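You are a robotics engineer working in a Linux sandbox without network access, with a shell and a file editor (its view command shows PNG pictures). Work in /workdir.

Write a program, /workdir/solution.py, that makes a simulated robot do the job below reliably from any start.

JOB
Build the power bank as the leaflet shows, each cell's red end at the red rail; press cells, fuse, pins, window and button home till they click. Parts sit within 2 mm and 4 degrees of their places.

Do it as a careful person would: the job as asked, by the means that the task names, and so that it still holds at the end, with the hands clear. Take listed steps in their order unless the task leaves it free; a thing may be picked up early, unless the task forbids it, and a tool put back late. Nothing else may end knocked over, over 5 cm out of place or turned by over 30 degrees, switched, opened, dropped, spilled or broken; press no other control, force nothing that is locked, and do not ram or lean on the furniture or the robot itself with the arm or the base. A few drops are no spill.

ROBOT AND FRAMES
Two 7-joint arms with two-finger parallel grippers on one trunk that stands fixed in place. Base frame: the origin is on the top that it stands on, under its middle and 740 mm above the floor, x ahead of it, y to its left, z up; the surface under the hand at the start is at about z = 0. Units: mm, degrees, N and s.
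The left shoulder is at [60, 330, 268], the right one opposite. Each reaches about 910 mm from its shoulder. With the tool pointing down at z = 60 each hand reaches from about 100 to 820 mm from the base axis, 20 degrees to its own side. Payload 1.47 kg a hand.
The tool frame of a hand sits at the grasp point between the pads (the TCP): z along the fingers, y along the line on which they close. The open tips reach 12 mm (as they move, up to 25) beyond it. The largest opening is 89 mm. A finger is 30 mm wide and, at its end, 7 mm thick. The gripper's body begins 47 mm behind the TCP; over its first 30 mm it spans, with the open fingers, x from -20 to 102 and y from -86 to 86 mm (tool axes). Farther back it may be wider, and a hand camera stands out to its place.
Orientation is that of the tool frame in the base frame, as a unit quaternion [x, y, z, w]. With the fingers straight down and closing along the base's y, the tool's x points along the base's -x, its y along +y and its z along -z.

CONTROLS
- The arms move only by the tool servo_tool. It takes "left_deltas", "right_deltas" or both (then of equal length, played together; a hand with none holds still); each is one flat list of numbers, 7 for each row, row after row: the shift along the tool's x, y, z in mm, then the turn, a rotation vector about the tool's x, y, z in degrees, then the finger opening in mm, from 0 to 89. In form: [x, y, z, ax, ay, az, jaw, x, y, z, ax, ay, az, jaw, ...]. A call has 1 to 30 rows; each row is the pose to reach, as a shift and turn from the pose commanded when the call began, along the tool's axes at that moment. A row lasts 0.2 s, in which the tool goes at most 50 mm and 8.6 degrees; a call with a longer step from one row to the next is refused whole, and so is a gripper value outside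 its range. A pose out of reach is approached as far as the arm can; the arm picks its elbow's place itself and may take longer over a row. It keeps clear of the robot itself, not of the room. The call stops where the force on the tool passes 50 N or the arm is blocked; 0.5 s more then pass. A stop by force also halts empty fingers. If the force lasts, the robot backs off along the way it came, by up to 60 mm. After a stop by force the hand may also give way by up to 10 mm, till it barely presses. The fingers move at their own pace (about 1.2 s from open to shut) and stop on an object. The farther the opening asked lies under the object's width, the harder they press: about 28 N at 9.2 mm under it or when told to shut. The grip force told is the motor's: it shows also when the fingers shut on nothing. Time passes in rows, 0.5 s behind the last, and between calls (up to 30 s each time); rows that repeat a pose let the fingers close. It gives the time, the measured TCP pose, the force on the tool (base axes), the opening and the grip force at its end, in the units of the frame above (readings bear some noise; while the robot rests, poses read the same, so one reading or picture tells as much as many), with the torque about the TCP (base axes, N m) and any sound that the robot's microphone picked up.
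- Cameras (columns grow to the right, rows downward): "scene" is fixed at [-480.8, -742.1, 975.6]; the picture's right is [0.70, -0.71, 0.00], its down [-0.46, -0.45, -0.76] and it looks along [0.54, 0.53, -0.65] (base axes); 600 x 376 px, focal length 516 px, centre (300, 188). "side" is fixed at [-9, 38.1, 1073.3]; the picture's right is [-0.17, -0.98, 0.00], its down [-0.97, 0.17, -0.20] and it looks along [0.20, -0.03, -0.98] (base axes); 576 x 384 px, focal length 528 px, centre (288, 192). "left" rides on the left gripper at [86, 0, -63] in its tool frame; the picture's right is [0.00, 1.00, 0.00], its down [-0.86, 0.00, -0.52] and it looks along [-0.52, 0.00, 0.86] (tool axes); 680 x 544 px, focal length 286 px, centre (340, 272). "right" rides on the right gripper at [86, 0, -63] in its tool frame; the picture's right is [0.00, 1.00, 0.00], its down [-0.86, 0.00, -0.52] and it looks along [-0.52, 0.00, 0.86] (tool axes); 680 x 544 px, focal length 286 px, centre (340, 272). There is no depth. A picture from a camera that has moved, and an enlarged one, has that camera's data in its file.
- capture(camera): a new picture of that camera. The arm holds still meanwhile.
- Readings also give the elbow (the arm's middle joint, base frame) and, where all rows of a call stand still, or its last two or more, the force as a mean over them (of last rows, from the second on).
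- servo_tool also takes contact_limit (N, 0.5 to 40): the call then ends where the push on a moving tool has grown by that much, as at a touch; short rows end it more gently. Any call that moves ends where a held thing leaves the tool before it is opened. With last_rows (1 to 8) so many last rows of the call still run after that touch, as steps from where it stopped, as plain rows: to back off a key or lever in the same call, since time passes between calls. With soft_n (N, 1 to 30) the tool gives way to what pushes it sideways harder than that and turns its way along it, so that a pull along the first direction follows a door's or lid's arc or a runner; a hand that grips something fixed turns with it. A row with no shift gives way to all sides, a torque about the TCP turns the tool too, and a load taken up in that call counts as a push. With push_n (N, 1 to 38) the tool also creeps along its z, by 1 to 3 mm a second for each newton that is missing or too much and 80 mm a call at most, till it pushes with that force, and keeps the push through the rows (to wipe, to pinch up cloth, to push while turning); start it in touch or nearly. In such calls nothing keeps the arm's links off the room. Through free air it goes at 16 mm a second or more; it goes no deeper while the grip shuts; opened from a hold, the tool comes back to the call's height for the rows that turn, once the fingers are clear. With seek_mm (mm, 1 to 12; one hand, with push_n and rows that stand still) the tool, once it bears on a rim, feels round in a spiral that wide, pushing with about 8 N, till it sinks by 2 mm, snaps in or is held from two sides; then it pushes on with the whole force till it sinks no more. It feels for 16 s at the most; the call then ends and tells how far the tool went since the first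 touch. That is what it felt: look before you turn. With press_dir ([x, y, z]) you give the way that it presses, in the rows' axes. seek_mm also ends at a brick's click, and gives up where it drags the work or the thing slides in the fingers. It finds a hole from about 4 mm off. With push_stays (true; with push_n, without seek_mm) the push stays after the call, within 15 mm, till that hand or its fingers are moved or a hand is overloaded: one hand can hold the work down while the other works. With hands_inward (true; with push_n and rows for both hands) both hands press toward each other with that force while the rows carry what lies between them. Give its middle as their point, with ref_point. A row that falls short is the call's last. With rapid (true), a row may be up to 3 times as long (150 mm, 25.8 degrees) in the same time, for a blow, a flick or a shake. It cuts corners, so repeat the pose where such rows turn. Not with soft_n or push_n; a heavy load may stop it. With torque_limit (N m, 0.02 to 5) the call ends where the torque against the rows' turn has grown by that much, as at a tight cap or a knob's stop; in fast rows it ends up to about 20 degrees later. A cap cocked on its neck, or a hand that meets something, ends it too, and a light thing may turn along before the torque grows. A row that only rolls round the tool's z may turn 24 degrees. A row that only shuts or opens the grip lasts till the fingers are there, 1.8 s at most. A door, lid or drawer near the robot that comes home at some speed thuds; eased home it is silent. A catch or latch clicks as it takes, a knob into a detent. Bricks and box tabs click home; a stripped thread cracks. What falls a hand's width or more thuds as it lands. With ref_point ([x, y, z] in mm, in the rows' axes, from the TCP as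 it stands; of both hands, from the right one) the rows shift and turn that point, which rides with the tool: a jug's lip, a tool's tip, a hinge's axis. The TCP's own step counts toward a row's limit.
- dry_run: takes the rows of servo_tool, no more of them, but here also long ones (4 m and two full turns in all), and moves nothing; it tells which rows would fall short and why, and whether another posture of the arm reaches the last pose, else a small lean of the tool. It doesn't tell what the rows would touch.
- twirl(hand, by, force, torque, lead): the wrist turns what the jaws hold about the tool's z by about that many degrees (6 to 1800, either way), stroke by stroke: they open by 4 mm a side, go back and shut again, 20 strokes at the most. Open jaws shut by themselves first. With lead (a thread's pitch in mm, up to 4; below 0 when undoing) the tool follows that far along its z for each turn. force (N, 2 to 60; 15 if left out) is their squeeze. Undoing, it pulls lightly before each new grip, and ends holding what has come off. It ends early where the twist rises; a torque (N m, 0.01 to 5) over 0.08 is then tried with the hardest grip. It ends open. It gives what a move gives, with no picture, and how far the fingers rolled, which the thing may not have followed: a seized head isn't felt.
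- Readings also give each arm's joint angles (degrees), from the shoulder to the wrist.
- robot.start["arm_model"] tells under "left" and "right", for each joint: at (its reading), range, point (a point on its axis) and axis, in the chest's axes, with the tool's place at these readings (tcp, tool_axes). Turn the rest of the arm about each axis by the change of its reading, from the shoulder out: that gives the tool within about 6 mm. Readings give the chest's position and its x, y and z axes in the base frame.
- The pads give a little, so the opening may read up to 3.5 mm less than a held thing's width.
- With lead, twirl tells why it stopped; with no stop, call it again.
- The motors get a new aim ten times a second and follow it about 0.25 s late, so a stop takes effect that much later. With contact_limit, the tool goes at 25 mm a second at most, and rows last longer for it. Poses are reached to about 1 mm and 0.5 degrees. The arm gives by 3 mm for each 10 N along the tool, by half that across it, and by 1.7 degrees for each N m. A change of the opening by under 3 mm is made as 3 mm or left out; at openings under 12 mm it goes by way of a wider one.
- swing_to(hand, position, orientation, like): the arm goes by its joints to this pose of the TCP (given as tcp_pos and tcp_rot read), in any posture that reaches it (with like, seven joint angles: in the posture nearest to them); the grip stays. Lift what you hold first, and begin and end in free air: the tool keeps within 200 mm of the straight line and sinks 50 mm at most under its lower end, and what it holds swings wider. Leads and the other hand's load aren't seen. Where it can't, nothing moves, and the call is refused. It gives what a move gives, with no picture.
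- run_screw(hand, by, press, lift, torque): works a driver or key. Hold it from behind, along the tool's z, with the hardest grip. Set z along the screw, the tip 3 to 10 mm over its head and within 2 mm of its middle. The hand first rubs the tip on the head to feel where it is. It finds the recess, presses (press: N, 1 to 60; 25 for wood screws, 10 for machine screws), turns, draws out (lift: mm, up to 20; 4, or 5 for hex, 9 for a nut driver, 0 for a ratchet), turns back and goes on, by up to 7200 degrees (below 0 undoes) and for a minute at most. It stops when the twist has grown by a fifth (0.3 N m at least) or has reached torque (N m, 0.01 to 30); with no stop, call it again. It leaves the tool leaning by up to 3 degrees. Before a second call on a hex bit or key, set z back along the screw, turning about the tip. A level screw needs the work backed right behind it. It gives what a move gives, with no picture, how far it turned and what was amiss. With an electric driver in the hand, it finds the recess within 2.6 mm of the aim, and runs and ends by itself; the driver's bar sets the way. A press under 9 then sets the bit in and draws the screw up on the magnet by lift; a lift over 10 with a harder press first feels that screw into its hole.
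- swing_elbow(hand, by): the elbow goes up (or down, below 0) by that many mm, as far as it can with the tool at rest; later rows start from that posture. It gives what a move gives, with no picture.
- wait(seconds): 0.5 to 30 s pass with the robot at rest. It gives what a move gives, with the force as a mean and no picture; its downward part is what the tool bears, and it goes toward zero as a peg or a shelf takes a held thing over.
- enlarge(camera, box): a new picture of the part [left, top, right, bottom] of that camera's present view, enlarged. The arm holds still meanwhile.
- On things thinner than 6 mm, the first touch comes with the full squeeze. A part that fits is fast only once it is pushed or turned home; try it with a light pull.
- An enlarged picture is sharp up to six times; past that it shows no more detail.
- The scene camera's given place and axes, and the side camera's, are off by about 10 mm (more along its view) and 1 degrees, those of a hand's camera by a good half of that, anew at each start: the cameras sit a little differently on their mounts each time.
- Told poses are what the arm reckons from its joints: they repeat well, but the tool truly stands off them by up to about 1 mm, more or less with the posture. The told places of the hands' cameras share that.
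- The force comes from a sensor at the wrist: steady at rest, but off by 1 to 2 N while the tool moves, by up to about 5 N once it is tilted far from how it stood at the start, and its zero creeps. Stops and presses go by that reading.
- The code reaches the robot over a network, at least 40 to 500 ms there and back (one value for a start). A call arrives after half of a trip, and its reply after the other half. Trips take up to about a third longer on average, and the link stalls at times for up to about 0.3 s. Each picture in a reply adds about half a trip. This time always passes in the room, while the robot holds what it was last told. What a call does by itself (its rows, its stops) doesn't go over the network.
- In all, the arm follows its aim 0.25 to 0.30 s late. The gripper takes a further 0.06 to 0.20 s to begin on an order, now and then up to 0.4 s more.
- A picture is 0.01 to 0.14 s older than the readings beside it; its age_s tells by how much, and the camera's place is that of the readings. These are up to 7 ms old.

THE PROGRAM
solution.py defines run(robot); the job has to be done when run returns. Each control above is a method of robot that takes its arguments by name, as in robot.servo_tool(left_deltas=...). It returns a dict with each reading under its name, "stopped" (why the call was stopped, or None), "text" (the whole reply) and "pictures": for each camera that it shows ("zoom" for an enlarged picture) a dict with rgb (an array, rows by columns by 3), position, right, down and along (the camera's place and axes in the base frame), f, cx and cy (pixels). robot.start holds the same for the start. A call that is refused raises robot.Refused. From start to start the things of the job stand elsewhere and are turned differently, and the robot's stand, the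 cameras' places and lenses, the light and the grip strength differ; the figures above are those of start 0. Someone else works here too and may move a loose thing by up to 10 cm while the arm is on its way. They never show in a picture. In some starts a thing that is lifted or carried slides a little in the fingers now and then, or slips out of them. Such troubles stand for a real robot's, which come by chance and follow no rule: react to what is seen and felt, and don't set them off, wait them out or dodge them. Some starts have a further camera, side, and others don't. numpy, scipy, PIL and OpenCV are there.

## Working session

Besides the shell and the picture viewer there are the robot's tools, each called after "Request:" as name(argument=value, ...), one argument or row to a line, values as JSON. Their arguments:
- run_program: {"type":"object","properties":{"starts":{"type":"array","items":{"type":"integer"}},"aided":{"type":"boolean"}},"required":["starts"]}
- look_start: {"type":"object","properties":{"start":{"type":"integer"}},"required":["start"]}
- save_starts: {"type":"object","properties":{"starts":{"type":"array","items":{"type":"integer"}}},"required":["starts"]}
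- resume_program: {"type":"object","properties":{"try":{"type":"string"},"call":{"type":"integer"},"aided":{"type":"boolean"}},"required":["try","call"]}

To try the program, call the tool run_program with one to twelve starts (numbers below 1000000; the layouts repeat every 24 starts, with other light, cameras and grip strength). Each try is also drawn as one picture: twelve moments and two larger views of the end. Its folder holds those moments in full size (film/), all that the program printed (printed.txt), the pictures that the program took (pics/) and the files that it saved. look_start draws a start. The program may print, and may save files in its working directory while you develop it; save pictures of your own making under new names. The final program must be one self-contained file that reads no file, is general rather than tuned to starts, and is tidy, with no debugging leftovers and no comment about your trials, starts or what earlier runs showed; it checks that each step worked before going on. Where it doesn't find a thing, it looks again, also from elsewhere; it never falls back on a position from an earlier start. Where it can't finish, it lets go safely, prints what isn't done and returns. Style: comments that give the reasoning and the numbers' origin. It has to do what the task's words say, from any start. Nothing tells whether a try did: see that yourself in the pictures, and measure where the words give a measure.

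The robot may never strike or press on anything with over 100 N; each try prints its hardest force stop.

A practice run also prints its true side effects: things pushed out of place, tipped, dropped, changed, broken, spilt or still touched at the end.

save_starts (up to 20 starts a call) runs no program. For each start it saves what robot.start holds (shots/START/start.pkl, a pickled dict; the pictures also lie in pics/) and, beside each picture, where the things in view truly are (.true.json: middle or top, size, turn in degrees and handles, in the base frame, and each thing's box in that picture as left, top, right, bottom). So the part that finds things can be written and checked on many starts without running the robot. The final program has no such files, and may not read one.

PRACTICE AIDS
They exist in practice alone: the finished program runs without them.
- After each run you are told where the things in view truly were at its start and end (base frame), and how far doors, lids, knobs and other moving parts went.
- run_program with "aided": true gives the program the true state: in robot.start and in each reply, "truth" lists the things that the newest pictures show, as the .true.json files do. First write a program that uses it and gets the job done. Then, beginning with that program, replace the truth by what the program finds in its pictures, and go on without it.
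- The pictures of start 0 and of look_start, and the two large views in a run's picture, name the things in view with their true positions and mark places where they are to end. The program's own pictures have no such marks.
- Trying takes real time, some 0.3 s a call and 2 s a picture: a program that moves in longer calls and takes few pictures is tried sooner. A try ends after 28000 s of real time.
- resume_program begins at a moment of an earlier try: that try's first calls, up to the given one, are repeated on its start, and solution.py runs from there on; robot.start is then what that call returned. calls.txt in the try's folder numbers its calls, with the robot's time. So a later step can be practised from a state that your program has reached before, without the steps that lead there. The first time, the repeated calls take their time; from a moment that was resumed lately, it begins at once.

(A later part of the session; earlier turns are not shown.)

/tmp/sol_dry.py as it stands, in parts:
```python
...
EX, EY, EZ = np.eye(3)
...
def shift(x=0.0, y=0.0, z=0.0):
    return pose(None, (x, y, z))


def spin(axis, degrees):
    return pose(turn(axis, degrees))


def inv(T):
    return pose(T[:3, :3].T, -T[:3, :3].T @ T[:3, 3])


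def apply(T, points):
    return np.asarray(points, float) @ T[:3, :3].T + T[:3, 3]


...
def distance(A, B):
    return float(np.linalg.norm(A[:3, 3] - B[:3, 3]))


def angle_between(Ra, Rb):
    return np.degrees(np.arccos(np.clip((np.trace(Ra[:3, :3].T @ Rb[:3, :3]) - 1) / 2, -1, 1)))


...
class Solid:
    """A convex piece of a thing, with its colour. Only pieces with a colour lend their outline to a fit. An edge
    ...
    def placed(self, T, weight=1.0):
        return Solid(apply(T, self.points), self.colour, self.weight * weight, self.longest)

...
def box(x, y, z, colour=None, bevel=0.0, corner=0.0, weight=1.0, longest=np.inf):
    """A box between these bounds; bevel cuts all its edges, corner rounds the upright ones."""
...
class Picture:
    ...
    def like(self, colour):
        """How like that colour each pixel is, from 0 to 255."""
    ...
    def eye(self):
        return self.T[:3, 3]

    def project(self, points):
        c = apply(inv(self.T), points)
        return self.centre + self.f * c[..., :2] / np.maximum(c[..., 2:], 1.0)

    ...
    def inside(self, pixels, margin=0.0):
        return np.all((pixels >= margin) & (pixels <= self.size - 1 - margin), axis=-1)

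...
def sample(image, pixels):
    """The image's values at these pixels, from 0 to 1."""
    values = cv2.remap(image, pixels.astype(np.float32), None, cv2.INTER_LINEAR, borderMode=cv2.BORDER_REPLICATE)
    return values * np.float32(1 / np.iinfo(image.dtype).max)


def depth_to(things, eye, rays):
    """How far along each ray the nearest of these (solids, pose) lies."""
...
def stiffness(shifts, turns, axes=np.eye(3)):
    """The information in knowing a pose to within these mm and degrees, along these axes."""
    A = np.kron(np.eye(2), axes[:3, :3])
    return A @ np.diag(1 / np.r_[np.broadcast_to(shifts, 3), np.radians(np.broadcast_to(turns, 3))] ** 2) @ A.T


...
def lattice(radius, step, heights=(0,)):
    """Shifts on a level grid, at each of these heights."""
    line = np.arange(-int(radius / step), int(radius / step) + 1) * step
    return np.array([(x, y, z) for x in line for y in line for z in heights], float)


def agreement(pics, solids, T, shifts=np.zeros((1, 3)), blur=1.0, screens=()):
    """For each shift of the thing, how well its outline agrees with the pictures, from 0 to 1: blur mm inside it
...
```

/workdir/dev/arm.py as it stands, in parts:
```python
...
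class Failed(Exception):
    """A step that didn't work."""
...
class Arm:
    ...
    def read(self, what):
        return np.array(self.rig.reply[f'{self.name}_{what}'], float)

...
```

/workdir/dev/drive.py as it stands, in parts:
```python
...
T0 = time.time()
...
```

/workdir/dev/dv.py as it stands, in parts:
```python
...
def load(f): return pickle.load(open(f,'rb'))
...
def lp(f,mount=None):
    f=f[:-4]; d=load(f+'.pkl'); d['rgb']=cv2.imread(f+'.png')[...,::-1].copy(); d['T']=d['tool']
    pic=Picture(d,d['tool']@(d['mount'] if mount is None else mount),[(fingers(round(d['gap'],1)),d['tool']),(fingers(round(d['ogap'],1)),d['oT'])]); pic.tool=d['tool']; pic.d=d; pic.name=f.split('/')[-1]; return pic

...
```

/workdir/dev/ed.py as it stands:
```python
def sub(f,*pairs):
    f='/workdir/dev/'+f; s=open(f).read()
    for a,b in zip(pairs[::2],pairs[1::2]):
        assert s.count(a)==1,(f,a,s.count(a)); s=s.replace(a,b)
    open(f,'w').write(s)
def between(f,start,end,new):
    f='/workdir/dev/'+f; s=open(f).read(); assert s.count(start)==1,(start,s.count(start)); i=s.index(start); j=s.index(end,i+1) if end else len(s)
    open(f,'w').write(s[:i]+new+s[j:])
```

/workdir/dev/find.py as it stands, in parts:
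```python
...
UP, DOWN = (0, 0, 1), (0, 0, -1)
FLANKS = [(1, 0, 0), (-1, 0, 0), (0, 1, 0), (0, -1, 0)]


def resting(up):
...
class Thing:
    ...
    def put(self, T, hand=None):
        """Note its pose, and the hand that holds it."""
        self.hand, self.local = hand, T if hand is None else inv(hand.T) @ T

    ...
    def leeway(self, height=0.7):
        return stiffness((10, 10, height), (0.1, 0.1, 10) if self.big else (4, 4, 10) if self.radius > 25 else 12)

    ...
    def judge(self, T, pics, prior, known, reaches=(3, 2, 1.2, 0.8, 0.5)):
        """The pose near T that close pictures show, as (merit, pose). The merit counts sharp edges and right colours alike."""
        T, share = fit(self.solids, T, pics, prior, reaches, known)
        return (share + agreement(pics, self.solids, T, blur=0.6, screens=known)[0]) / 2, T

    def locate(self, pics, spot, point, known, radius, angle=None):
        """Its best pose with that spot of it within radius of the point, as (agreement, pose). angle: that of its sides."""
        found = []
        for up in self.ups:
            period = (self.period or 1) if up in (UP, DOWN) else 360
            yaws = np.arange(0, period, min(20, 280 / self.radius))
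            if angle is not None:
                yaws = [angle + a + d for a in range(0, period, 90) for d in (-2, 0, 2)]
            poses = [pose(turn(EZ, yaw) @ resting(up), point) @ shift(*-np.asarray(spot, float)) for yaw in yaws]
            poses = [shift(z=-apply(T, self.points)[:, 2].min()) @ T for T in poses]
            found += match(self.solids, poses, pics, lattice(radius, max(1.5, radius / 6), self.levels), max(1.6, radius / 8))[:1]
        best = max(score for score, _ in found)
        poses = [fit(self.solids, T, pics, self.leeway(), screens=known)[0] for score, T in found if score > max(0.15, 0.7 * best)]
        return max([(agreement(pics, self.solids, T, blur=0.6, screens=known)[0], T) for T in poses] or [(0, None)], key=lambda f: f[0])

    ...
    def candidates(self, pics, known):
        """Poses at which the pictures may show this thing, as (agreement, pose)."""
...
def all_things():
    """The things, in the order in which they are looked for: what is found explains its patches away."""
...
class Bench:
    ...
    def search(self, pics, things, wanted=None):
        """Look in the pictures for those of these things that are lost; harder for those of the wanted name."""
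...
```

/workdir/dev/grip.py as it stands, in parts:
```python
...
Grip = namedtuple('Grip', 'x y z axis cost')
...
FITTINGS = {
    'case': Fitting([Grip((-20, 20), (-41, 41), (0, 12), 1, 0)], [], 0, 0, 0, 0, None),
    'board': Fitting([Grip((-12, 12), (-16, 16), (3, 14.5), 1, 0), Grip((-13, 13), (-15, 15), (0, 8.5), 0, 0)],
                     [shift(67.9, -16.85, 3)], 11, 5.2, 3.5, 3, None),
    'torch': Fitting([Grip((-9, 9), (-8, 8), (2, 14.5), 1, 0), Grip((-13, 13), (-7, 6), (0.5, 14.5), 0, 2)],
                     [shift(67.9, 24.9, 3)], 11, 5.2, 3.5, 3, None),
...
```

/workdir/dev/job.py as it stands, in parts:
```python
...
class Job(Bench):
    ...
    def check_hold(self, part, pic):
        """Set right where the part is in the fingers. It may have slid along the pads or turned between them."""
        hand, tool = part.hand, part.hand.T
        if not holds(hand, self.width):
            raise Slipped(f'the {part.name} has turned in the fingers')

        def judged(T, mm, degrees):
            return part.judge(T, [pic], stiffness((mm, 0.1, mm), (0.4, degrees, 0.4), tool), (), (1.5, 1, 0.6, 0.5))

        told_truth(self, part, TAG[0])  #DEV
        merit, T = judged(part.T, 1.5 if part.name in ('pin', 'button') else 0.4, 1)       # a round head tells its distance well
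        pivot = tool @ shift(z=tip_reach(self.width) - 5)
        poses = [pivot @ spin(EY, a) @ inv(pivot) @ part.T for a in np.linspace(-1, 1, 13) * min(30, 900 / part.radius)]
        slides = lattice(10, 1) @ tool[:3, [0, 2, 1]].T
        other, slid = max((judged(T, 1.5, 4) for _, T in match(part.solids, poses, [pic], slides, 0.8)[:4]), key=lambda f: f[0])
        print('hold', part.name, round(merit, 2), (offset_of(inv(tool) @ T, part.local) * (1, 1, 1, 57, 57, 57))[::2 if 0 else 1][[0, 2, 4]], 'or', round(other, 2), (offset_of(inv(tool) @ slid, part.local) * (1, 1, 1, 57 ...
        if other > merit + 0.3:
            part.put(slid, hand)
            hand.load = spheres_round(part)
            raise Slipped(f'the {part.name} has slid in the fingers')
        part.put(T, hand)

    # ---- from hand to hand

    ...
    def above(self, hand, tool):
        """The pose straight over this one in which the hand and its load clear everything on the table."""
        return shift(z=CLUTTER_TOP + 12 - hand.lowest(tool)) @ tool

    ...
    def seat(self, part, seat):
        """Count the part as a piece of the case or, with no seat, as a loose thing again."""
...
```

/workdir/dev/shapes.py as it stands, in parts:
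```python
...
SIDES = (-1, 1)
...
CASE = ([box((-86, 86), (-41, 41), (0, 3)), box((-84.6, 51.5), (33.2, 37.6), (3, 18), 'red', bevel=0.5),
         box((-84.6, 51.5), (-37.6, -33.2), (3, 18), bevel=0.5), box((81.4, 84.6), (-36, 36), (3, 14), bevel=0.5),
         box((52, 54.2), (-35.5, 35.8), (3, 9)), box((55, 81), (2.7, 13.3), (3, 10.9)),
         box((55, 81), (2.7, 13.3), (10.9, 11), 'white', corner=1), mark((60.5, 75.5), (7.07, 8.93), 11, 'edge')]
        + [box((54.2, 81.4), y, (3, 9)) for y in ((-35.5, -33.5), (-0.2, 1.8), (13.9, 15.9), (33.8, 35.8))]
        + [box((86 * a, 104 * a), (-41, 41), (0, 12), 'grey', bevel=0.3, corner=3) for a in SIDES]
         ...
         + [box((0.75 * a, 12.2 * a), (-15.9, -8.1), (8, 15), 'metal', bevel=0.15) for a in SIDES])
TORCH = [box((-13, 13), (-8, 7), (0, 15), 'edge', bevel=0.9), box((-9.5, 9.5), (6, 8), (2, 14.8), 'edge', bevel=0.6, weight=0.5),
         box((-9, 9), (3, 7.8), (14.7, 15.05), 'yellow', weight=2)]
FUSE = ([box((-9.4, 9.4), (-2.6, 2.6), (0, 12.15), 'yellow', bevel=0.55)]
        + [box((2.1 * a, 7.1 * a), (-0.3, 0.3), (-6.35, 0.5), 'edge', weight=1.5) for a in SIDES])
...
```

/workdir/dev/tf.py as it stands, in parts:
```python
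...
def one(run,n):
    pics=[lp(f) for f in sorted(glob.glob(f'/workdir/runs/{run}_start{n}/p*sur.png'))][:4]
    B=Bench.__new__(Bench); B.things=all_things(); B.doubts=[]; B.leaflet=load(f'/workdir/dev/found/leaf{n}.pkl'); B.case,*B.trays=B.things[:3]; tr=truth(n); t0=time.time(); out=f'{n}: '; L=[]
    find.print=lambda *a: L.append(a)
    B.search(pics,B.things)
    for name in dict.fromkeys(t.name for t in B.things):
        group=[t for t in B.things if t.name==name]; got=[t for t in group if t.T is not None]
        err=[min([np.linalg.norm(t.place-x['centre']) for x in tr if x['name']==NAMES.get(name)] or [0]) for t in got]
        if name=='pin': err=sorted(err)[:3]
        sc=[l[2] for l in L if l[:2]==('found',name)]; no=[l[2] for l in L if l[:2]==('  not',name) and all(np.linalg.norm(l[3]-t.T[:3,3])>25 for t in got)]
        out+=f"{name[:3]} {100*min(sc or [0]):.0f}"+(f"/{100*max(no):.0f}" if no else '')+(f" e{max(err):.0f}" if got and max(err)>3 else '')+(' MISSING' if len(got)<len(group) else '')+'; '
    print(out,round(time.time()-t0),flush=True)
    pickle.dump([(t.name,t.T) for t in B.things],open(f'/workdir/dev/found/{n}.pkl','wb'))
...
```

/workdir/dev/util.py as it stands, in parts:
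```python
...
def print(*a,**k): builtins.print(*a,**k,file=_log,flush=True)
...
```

View /tmp/a.png

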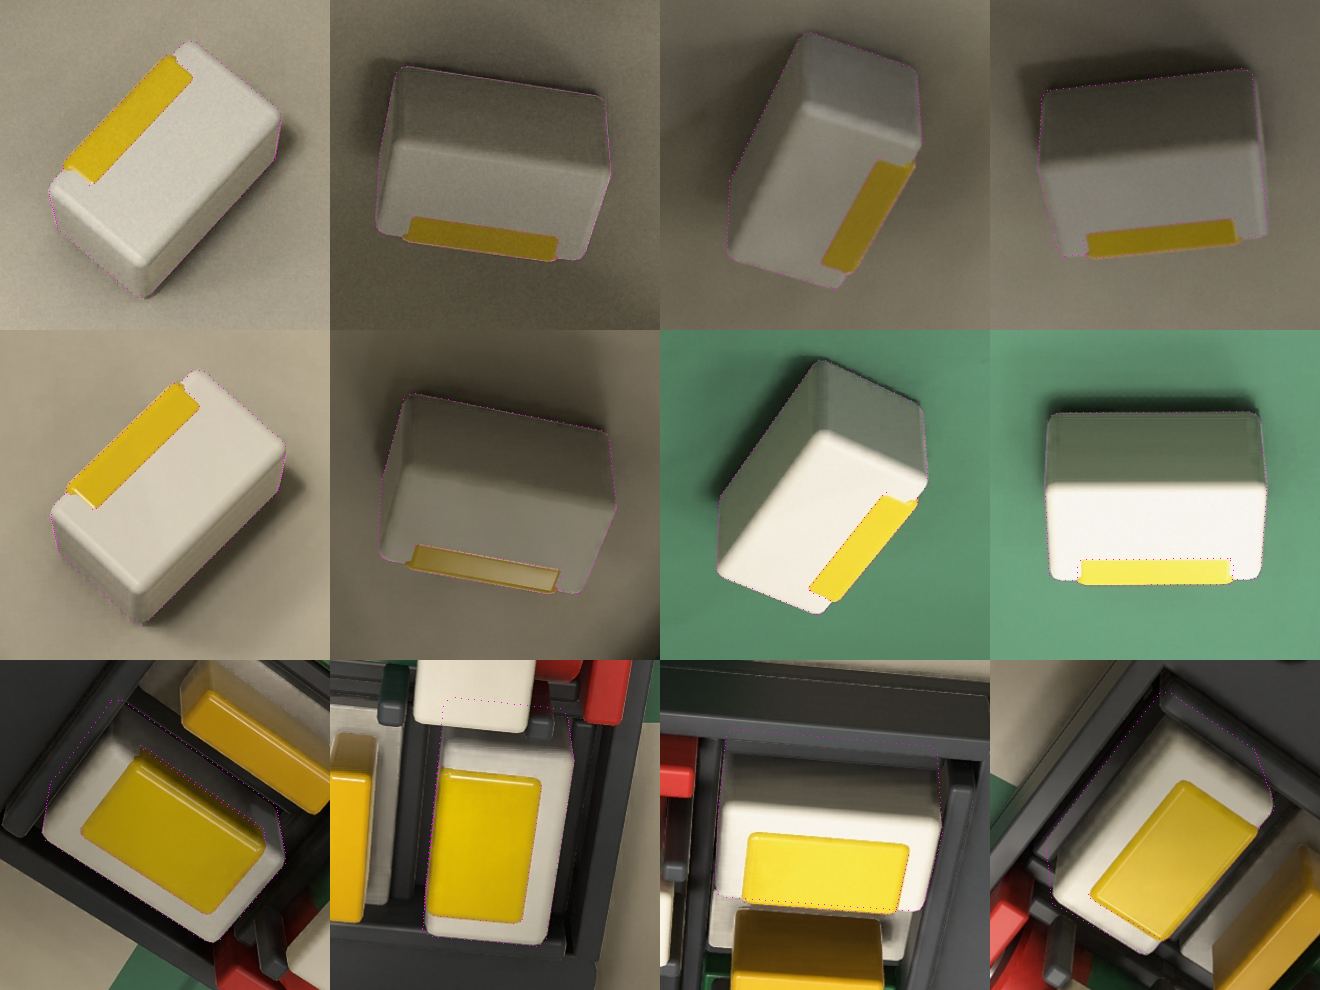

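```bash
cd /workdir/dev; cat > /tmp/e.py <<'E'
from ed import *
between('shapes.py',"TORCH = [","FUSE = (","""TORCH = [box((-12.85, 12.85), (-8, 7.1), (0, 15.1), 'edge', bevel=0.8), box((-9.4, 9.4), (3.5, 7.55), (3.35, 15.15), 'yellow', bevel=0.4, weight=2),
         Solid([(9 * a, y, z - d) for a in SIDES for y, z in ((3, 15.15), (6, 13)) for d in (0, 0.04)], 'yellow', 2)]      # the lens's inner rim
""")
sub('grip.py',"Grip((-9, 9), (-8, 8), (2, 14.5), 1, 0)","Grip((-9, 9), (-8, 7.6), (2, 14.5), 1, 0)")
sub('find.py',"""        return (share + agreement(pics, self.solids, T, blur=0.6, screens=known)[0]) / 2, T
""","""        return (share + agreement(pics, self.solids, T, blur=0.6, screens=known)[0]) / 2 - self.stains(T, pics, known), T

    def stains(self, T, pics, known):
        \"\"\"What speaks against this pose of a part whose outline is the same either way round: the mm² of it that show the
        colour of its marking more than 1 mm away from that. The torch's lens shows 40 mm² or more from above.\"\"\"
        marks, area = [s for s in self.solids if s.colour == self.cues[0][0]], 0
        for pic in pics if self.name in ('torch', 'cell') else ():
            spots = apply(T, self.middle) + lattice(self.radius, 1) @ pic.T[:3, :3].T
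            rays = spots[sample(pic.like(marks[0].colour), pic.project(spots)[None])[0] > 0.5] - pic.eye
            others = [(marks, shift(*step) @ T) for step in lattice(1, 1) @ pic.T[:3, :3].T] + [*known, *pic.screens]
            area += np.sum(depth_to([(self.solids, T)], pic.eye, rays) + 1 / np.linalg.norm(rays, axis=1) < depth_to(others, pic.eye, rays))
        return min(0.01 * area / len(pics), 0.35)
""")
sub('job.py',"""        part.put(T, hand)

    # ---- from""","""        if part.stains(T, [pic], ()) > 0.25:
            raise Failed(f'the {part.name} is held the wrong way round')
        part.put(T, hand)

    # ---- from""")
E
PYTHONPATH=$PYTHONPATH:. python3 /tmp/e.py; cat ed.py; cat > /tmp/t4.py <<'E'
from dv import *
from find import *
part=[t for t in all_things() if t.name=='torch'][0]
c=shift(0,-.45,7.55)
from scipy.spatial.transform import Rotation as Ro
alts=[spin(EX,a)@spin(EZ,b) for a in (0,90,180,270) for b in (0,180)]
for fs,T in load('/tmp/torch.pkl'):
    pics=[lp(f) for f in fs]; out=[]
    for A in alts:
        m,U=part.judge(T@c@A@inv(c),pics,part.leeway(2),()); out.append(f'{m:.2f}({part.stains(U,pics,()):.2f})')
    print(fs[0][14:30],*out)
E
export OMP_NUM_THREADS=1 OPENBLAS_NUM_THREADS=1; PYTHONPATH=$PYTHONPATH:. timeout 500 python3 /tmp/t4.py
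```

```text
def sub(f,*pairs):
    f='/workdir/dev/'+f; s=open(f).read()
    for a,b in zip(pairs[::2],pairs[1::2]):
        assert s.count(a)==1,(f,a,s.count(a)); s=s.replace(a,b)
    open(f,'w').write(s)
def between(f,start,end,new):
    f='/workdir/dev/'+f; s=open(f).read(); assert s.count(start)==1,(start,s.count(start)); i=s.index(start); j=s.index(end,i+1) if end else len(s)
    open(f,'w').write(s[:i]+new+s[j:])
041_start29/p033 0.80(0.00) 0.23(0.35) 0.37(0.35) 0.61(0.35) 0.60(0.35) 0.42(0.35) 0.50(0.35) 0.27(0.30)
041_start32/p035 0.77(0.00) 0.14(0.35) 0.25(0.35) 0.47(0.35) 0.47(0.35) 0.36(0.35) 0.32(0.35) 0.19(0.35)
041_start34/p033 0.73(0.00) 0.17(0.35) 0.29(0.35) 0.50(0.35) 0.44(0.35) 0.40(0.35) 0.34(0.35) 0.63(0.00)
041_start35/p028 0.81(0.00) 0.16(0.35) 0.30(0.35) 0.54(0.35) 0.46(0.35) 0.40(0.35) 0.42(0.35) 0.25(0.30)
041_start52/p028 0.85(0.00) 0.16(0.35) 0.27(0.35) 0.49(0.35) 0.49(0.35) 0.49(0.35) 0.44(0.35) 0.40(0.16)
042_start36/p033 0.85(0.00) 0.09(0.35) 0.21(0.35) 0.28(0.35) 0.35(0.35) 0.47(0.35) 0.45(0.35) 0.69(0.00)
042_start38/p028 0.78(0.00) 0.21(0.35) 0.27(0.35) 0.58(0.35) 0.58(0.35) 0.53(0.35) 0.48(0.35) 0.60(0.00)
042_start39/p033 0.71(0.00) 0.13(0.35) 0.26(0.35) 0.46(0.35) 0.42(0.35) 0.40(0.35) 0.36(0.35) 0.42(0.18)
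042_start41/p036 0.77(0.00) 0.00(0.35) 0.29(0.22) 0.31(0.35) 0.35(0.35) 0.46(0.35) 0.48(0.35) 0.68(0.00)
042_start55/p036 0.83(0.00) 0.15(0.35) 0.29(0.35) 0.55(0.35) 0.56(0.35) 0.41(0.35) 0.36(0.35) 0.21(0.35)
042_start85/p028 0.84(0.00) 0.08(0.29) 0.33(0.06) 0.14(0.35) 0.19(0.35) 0.40(0.35) 0.40(0.35) 0.74(0.00)
043_start31/p043 0.80(0.00) 0.16(0.35) 0.29(0.35) 0.51(0.35) 0.51(0.35) 0.45(0.35) 0.39(0.35) 0.17(0.34)
043_start45/p031 0.86(0.00) 0.10(0.22) 0.29(0.11) 0.19(0.35) 0.22(0.35) 0.41(0.35) 0.41(0.35) 0.73(0.00)
043_start46/p033 0.70(0.00) 0.14(0.35) 0.23(0.35) 0.45(0.35) 0.45(0.35) 0.35(0.35) 0.33(0.35) 0.26(0.35)
043_start66/p033 0.80(0.00) 0.05(0.28) 0.34(0.11) 0.16(0.35) 0.19(0.35) 0.44(0.35) 0.43(0.35) 0.72(0.00)
043_start67/p031 0.81(0.00) 0.13(0.35) 0.22(0.35) 0.46(0.35) 0.44(0.35) 0.38(0.35) 0.33(0.35) 0.16(0.35)
043_start66/p036 0.75(0.03) -0.02(0.35) 0.35(0.04) 0.15(0.35) 0.15(0.35) 0.50(0.35) 0.50(0.35) 0.68(0.00)
043_start66/p123 0.90(0.00) 0.38(0.35) 0.39(0.35) 0.42(0.35) 0.46(0.35) 0.35(0.35) 0.18(0.35) 0.13(0.35)
043_start66/p129 0.55(0.23) 0.32(0.35) 0.33(0.35) 0.22(0.35) 0.23(0.35) 0.39(0.12) 0.10(0.35) 0.25(0.35)
```

```bash
cd /workdir/dev; cat > /tmp/e.py <<'E'
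from ed import *
between('find.py',"    def stains(","    def locate(",'''    def stains(self, T, pics, known):
        """What speaks against this pose of a part whose outline is the same several ways round: the mm² of its body that
        show the marking's colour, and the other way about, which glare can do too. The torch's lens shows 40 mm² at least."""
        if self.name not in MARKINGS:
            return 0.0
        marks, area = [s for s in self.solids if s.colour == MARKINGS[self.name][0]], 0
        for pic in pics:
            rays = apply(T, self.middle) + lattice(self.radius, 1) @ pic.T[:3, :3].T - pic.eye
            front = depth_to([(self.solids, T)], pic.eye, rays) + 1 / np.linalg.norm(rays, axis=1)
            shown = (front < depth_to([*known, *pic.screens], pic.eye, rays)) & pic.inside(pic.project(pic.eye + rays))
            marked, plain = (shown & (sample(pic.like(colour), pic.project(pic.eye + rays)[None])[0] > 0.5) for colour in MARKINGS[self.name])
            near = np.array([depth_to([(marks, shift(*step) @ T)], pic.eye, rays) < front for step in lattice(1, 1) @ pic.T[:3, :3].T])
            area += np.sum(marked & ~near.any(axis=0)) + 0.25 * np.sum(plain & near.all(axis=0))
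        return min(0.01 * area / len(pics), 0.4)

''')
sub('find.py',"FLANKS = [(1, 0, 0), (-1, 0, 0), (0, 1, 0), (0, -1, 0)]\n","FLANKS = [(1, 0, 0), (-1, 0, 0), (0, 1, 0), (0, -1, 0)]\nMARKINGS = {'torch': ('yellow', 'metal'), 'cell': ('red', 'green')}  # the colour of the marking that tells which way round, and the body's\n")
E
PYTHONPATH=$PYTHONPATH:. python3 /tmp/e.py; export OMP_NUM_THREADS=1 OPENBLAS_NUM_THREADS=1; PYTHONPATH=$PYTHONPATH:. timeout 500 python3 /tmp/t4.py
cat > /tmp/t5.py <<'E'
from dv import *
from find import *
from grip import FITTINGS
import re,time
things=all_things(); case=things[0]
cell=[t for t in things if t.name=='cell'][0]; torch=[t for t in things if t.name=='torch'][0]
for R in sorted(glob.glob('/workdir/runs/04[23]_*')):
    out=R[-11:]
    for part,ks in ((torch,[1]),(cell,[3,6,8])):
      for k in ks:
        ck=load(f'{R}/ck{k+1}.pkl'); T=dict(ck['things'][:1])['case']; seats=ck['seats']; seat=seats[-1][1]
        log=open(R+'/log.txt').read().split('==== ')[k+1]; m=re.findall(r'home \w+ (\S+) .* (p\d+)',log)[-1]
        pic=lp(glob.glob(f'{R}/{m[1]}*.png')[0]); so={t.name:t.solids for t in things}
        known=[(CASE+[s.placed(S) for n,S in seats[:-1] for s in so[n]],T)]
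        t0=time.time(); res=[]
        for A in (np.eye(4),spin(EX if part is cell else EZ,180)):
            mm,U=part.judge(T@seat@A,[pic],stiffness(.5,1.5),known,(1.5,1,.6,.5)); res.append(f'{mm:.2f}({part.stains(U,[pic],known):.2f})')
        out+=f' | {m[0]}>'+' '.join(res)
    print(out,round(time.time()-t0,2))
E
PYTHONPATH=$PYTHONPATH:. timeout 500 python3 /tmp/t5.py
```

```text
041_start29/p033 0.80(0.00) 0.18(0.40) 0.32(0.40) 0.56(0.40) 0.55(0.40) 0.37(0.40) 0.45(0.40) 0.18(0.40)
041_start32/p035 0.77(0.00) 0.09(0.40) 0.20(0.40) 0.42(0.40) 0.42(0.40) 0.31(0.40) 0.27(0.40) 0.14(0.40)
041_start34/p033 0.73(0.00) 0.12(0.40) 0.24(0.40) 0.45(0.40) 0.39(0.40) 0.35(0.40) 0.29(0.40) 0.48(0.15)
041_start35/p028 0.81(0.00) 0.11(0.40) 0.25(0.40) 0.49(0.40) 0.41(0.40) 0.35(0.40) 0.37(0.40) 0.15(0.40)
041_start52/p028 0.85(0.00) 0.11(0.40) 0.22(0.40) 0.44(0.40) 0.44(0.40) 0.44(0.40) 0.39(0.40) 0.40(0.16)
042_start36/p033 0.85(0.00) 0.04(0.40) 0.15(0.40) 0.23(0.40) 0.30(0.40) 0.42(0.40) 0.40(0.40) 0.56(0.13)
042_start38/p028 0.78(0.00) 0.16(0.40) 0.22(0.40) 0.53(0.40) 0.53(0.40) 0.48(0.40) 0.43(0.40) 0.54(0.06)
042_start39/p033 0.71(0.00) 0.08(0.40) 0.21(0.40) 0.41(0.40) 0.37(0.40) 0.35(0.40) 0.31(0.40) 0.28(0.32)
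042_start41/p036 0.77(0.00) -0.05(0.40) 0.29(0.23) 0.26(0.40) 0.30(0.40) 0.41(0.40) 0.43(0.40) 0.51(0.17)
042_start55/p036 0.83(0.00) 0.10(0.40) 0.24(0.40) 0.50(0.40) 0.51(0.40) 0.36(0.40) 0.31(0.40) 0.16(0.40)
042_start85/p028 0.84(0.00) -0.00(0.38) 0.17(0.22) 0.09(0.40) 0.14(0.40) 0.35(0.40) 0.35(0.40) 0.62(0.12)
043_start31/p043 0.80(0.00) 0.11(0.40) 0.24(0.40) 0.46(0.40) 0.46(0.40) 0.40(0.40) 0.34(0.40) 0.11(0.40)
043_start45/p031 0.86(0.00) 0.09(0.23) 0.28(0.12) 0.14(0.40) 0.17(0.40) 0.36(0.40) 0.36(0.40) 0.52(0.21)
043_start46/p033 0.70(0.00) 0.09(0.40) 0.18(0.40) 0.40(0.40) 0.40(0.40) 0.30(0.40) 0.28(0.40) 0.21(0.40)
043_start66/p033 0.80(0.00) 0.03(0.29) 0.17(0.29) 0.11(0.40) 0.14(0.40) 0.39(0.40) 0.38(0.40) 0.60(0.12)
043_start67/p031 0.81(0.00) 0.08(0.40) 0.17(0.40) 0.41(0.40) 0.39(0.40) 0.33(0.40) 0.28(0.40) 0.11(0.40)
043_start66/p036 0.75(0.03) -0.07(0.40) 0.31(0.08) 0.10(0.40) 0.10(0.40) 0.45(0.40) 0.45(0.40) 0.63(0.05)
043_start66/p123 0.90(0.00) 0.33(0.40) 0.34(0.40) 0.37(0.40) 0.41(0.40) 0.30(0.40) 0.13(0.40) 0.08(0.40)
043_start66/p129 0.55(0.23) 0.27(0.40) 0.28(0.40) 0.17(0.40) 0.18(0.40) 0.34(0.17) 0.05(0.40) 0.20(0.40)
042_start36 | 0.93>0.91(0.00) 0.04(0.40) | 0.83>0.83(0.00) 0.19(0.40) | 0.9>0.90(0.00) 0.26(0.40) | 0.72>0.72(0.00) 0.18(0.40) 0.1
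042_start38 | 0.91>0.82(0.00) 0.08(0.40) | 0.87>0.87(0.00) 0.23(0.40) | 0.94>0.94(0.00) 0.28(0.40) | 0.91>0.91(0.00) 0.28(0.40) 0.09
042_start39 | 0.94>0.93(0.00) 0.12(0.40) | 0.91>0.91(0.00) 0.24(0.40) | 0.75>0.75(0.00) 0.18(0.40) | 0.67>0.67(0.00) 0.13(0.40) 0.11
042_start41 | 0.93>0.85(0.00) 0.08(0.40) | 0.71>0.69(0.00) 0.08(0.40) | 0.66>0.66(0.00) 0.18(0.40) | 0.85>0.85(0.00) 0.22(0.40) 0.11
042_start55 | 0.85>0.83(0.00) 0.06(0.40) | 0.81>0.81(0.00) 0.17(0.40) | 0.91>0.91(0.00) 0.28(0.40) | 0.9>0.90(0.00) 0.20(0.40) 0.11
042_start85 | 0.94>0.91(0.00) 0.10(0.40) | 0.88>0.88(0.00) 0.24(0.40) | 0.92>0.92(0.00) 0.26(0.40) | 0.93>0.93(0.00) 0.29(0.40) 0.1
043_start31 | 0.84>0.82(0.00) 0.10(0.40) | 0.85>0.85(0.00) 0.21(0.40) | 0.86>0.86(0.00) 0.24(0.40) | 0.86>0.86(0.00) 0.22(0.40) 0.11
043_start44 | 0.78>0.77(0.00) 0.13(0.33) | 0.8>0.80(0.00) 0.19(0.40) | 0.88>0.88(0.00) 0.19(0.40) | 0.88>0.88(0.00) 0.24(0.40) 0.12
043_start45 | 0.92>0.80(0.00) 0.08(0.40) | 0.78>0.78(0.00) 0.19(0.40) | 0.89>0.89(0.00) 0.24(0.40) | 0.82>0.82(0.00) 0.20(0.40) 0.1
043_start46 | 0.83>0.79(0.00) 0.09(0.40) | 0.68>0.68(0.00) 0.10(0.40) | 0.73>0.73(0.00) 0.14(0.40) | 0.71>0.71(0.00) 0.13(0.40) 0.11
043_start66 | 0.62>0.05(0.40) 0.21(0.40) | 0.94>0.94(0.00) 0.29(0.40) | 0.77>0.77(0.00) 0.19(0.40) | 0.73>0.73(0.00) 0.18(0.40) 0.11
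043_start67 | 0.96>0.95(0.00) -0.02(0.40) | 0.84>0.84(0.00) 0.20(0.40) | 0.78>0.78(0.00) 0.13(0.40) | 0.82>0.82(0.00) 0.17(0.40) 0.1
```

```bash
cd /workdir/dev; cat > /tmp/t6.py <<'E'
from dv import *
from find import *
import re,time,find
find.print=lambda *a,**k:0
so={t.name:t for t in all_things()}
def one(R):
    ck=load(f'{R}/ck0.pkl'); log=open(R+'/log.txt').read()
    pics=[lp(f) for f in sorted(glob.glob(R+'/p*sur.png'))[:4]]
    order=[n for n,_ in ck['things']]; k=order.index('torch')
    known=[(so[n].solids,T) for n,T in ck['things'][:k] if T is not None]; T0=ck['things'][k][1]
    f=sorted([(s,T) for s,T in so['torch'].candidates(pics,known) if T is not None],key=lambda f:-f[0])
    out=f"{R[-11:]} was {re.findall(r'found torch (....)',log)[:1]} now "+str([(round(float(s),2),round(float(distance(T,T0))),round(float(angle_between(T,T0)))) for s,T in f[:3]])
    for name in ('board','window'):
        part=so[name]; m=re.search(rf'inspect {name} (\S+) \[[^]]*\] \[([^]]*)\] up',log); fs=sorted(glob.glob(R+f'/p*look_{name}.png'))[:2]
        T=dict(ck['things'])[name]
        if T is None or np.linalg.norm(apply(T,part.middle)-np.array(m[2].split(),float))>4: continue
        ps=[lp(f) for f in fs]; c=shift(*part.middle); res=[]
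        m0,T=part.judge(T,ps,part.leeway(2),())
        for A in (spin(EZ,180 if name=='board' else 45),spin(EX,180),spin(EY,180),spin(EZ,90 if name=='board' else 20)):
            res.append(round(float(part.judge(T@c@A@inv(c),ps,part.leeway(2),())[0]),2))
        out+=f' {name} {m0:.2f} {res}'
    print(out,flush=True)
from multiprocessing import Pool
cv2.setNumThreads(1)
with Pool(2) as p: p.map(one,sorted(glob.glob('/workdir/runs/04[123]_*')),1)
E
export OMP_NUM_THREADS=1 OPENBLAS_NUM_THREADS=1; PYTHONPATH=$PYTHONPATH:. timeout 560 python3 /tmp/t6.py
```

```text
041_start29 was ['0.96'] now [(0.93, 1, 4), (0.68, 61, 179), (0.64, 60, 180)] board 0.59 [0.35, 0.35, 0.32, 0.15] window 0.87 [0.24, 0.75, 0.75, 0.88]
041_start32 was ['0.85'] now [(0.87, 0, 3), (0.37, 256, 48)] board 0.67 [0.41, 0.4, 0.39, 0.15] window 0.91 [0.21, 0.79, 0.8, 0.91]
041_start34 was ['0.89'] now [(0.91, 0, 2), (0.48, 351, 14)] board 0.72 [0.38, 0.29, 0.33, 0.19] window 0.93 [0.22, 0.86, 0.85, 0.93]
041_start35 was ['0.94'] now [(0.86, 1, 3), (0.43, 185, 105)] board 0.76 [0.39, 0.35, 0.32, 0.22] window 0.81 [0.21, 0.67, 0.67, 0.82]
041_start52 was ['0.93'] now [(0.89, 1, 5), (0.43, 65, 57)] board 0.73 [0.47, 0.2, 0.2, 0.26] window 0.89 [0.23, 0.79, 0.8, 0.89]
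042_start38 was ['0.84'] now [(0.91, 2, 5), (0.45, 273, 57)] board 0.76 [0.44, 0.43, 0.42, 0.17] window 0.80 [0.18, 0.57, 0.58, 0.8]
042_start36 was ['0.9 '] now [(0.89, 1, 3), (0.46, 212, 39), (0.44, 211, 35)] board 0.74 [0.5, 0.43, 0.39, 0.2] window 0.89 [0.19, 0.69, 0.7, 0.9]
042_start41 was ['0.82'] now [(0.82, 1, 5), (0.44, 288, 102), (0.41, 286, 101)] board 0.76 [0.43, 0.43, 0.39, 0.23] window 0.88 [0.2, 0.75, 0.74, 0.88]
042_start39 was ['0.84'] now [(0.91, 1, 3), (0.77, 177, 22), (0.77, 177, 23)] board 0.68 [0.39, 0.47, 0.4, 0.25] window 0.89 [0.23, 0.62, 0.63, 0.89]
042_start55 was ['0.86'] now [(0.87, 0, 1), (0.39, 375, 24), (0.39, 376, 24)] board 0.72 [0.48, 0.45, 0.4, 0.28] window 0.86 [0.24, 0.71, 0.7, 0.86]
042_start85 was ['0.88'] now [(0.89, 0, 1), (0.44, 216, 99)] board 0.76 [0.52, 0.34, 0.35, 0.26] window 0.91 [0.2, 0.82, 0.82, 0.91]
043_start31 was ['0.86'] now [(0.91, 1, 2), (0.38, 371, 27), (0.37, 372, 22)] board 0.68 [0.47, 0.42, 0.38, 0.25] window 0.86 [0.21, 0.76, 0.76, 0.86]
043_start44 was ['0.85'] now [(0.8, 1, 5), (0.78, 264, 44), (0.75, 261, 43)] board 0.78 [0.53, 0.31, 0.26, 0.23] window 0.89 [0.2, 0.76, 0.77, 0.89]
043_start45 was ['0.85'] now [(0.9, 1, 3), (0.42, 245, 87)] board 0.73 [0.39, 0.29, 0.3, 0.2] window 0.87 [0.23, 0.72, 0.72, 0.87]
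043_start46 was ['0.87'] now [(0.83, 0, 1), (0.5, 148, 139)] board 0.64 [0.4, 0.36, 0.3, 0.26] window 0.83 [0.24, 0.74, 0.74, 0.83]
043_start67 was ['0.83'] now [(0.83, 1, 5), (0.48, 238, 140)] board 0.62 [0.39, 0.36, 0.35, 0.16] window 0.80 [0.18, 0.83, 0.82, 0.8]multiprocessing.pool.RemoteTraceback: 
"""
Traceback (most recent call last):
  File "/tmp/t6.py", line 16, in one
    if T is None or np.linalg.norm(apply(T,part.middle)-np.array(m[2].split(),float))>4: continue
                                                                 ~^^^
TypeError: 'NoneType' object is not subscriptable
"""

The above exception was the direct cause of the following exception:

Traceback (most recent call last):
  File "/tmp/t6.py", line 25, in <module>
    with Pool(2) as p: p.map(one,sorted(glob.glob('/workdir/runs/04[123]_*')),1)
                       ~~~~~^^^^^^^^^^^^^^^^^^^^^^^^^^^^^^^^^^^^^^^^^^^^^^^^^^^^
TypeError: 'NoneType' object is not subscriptable
```

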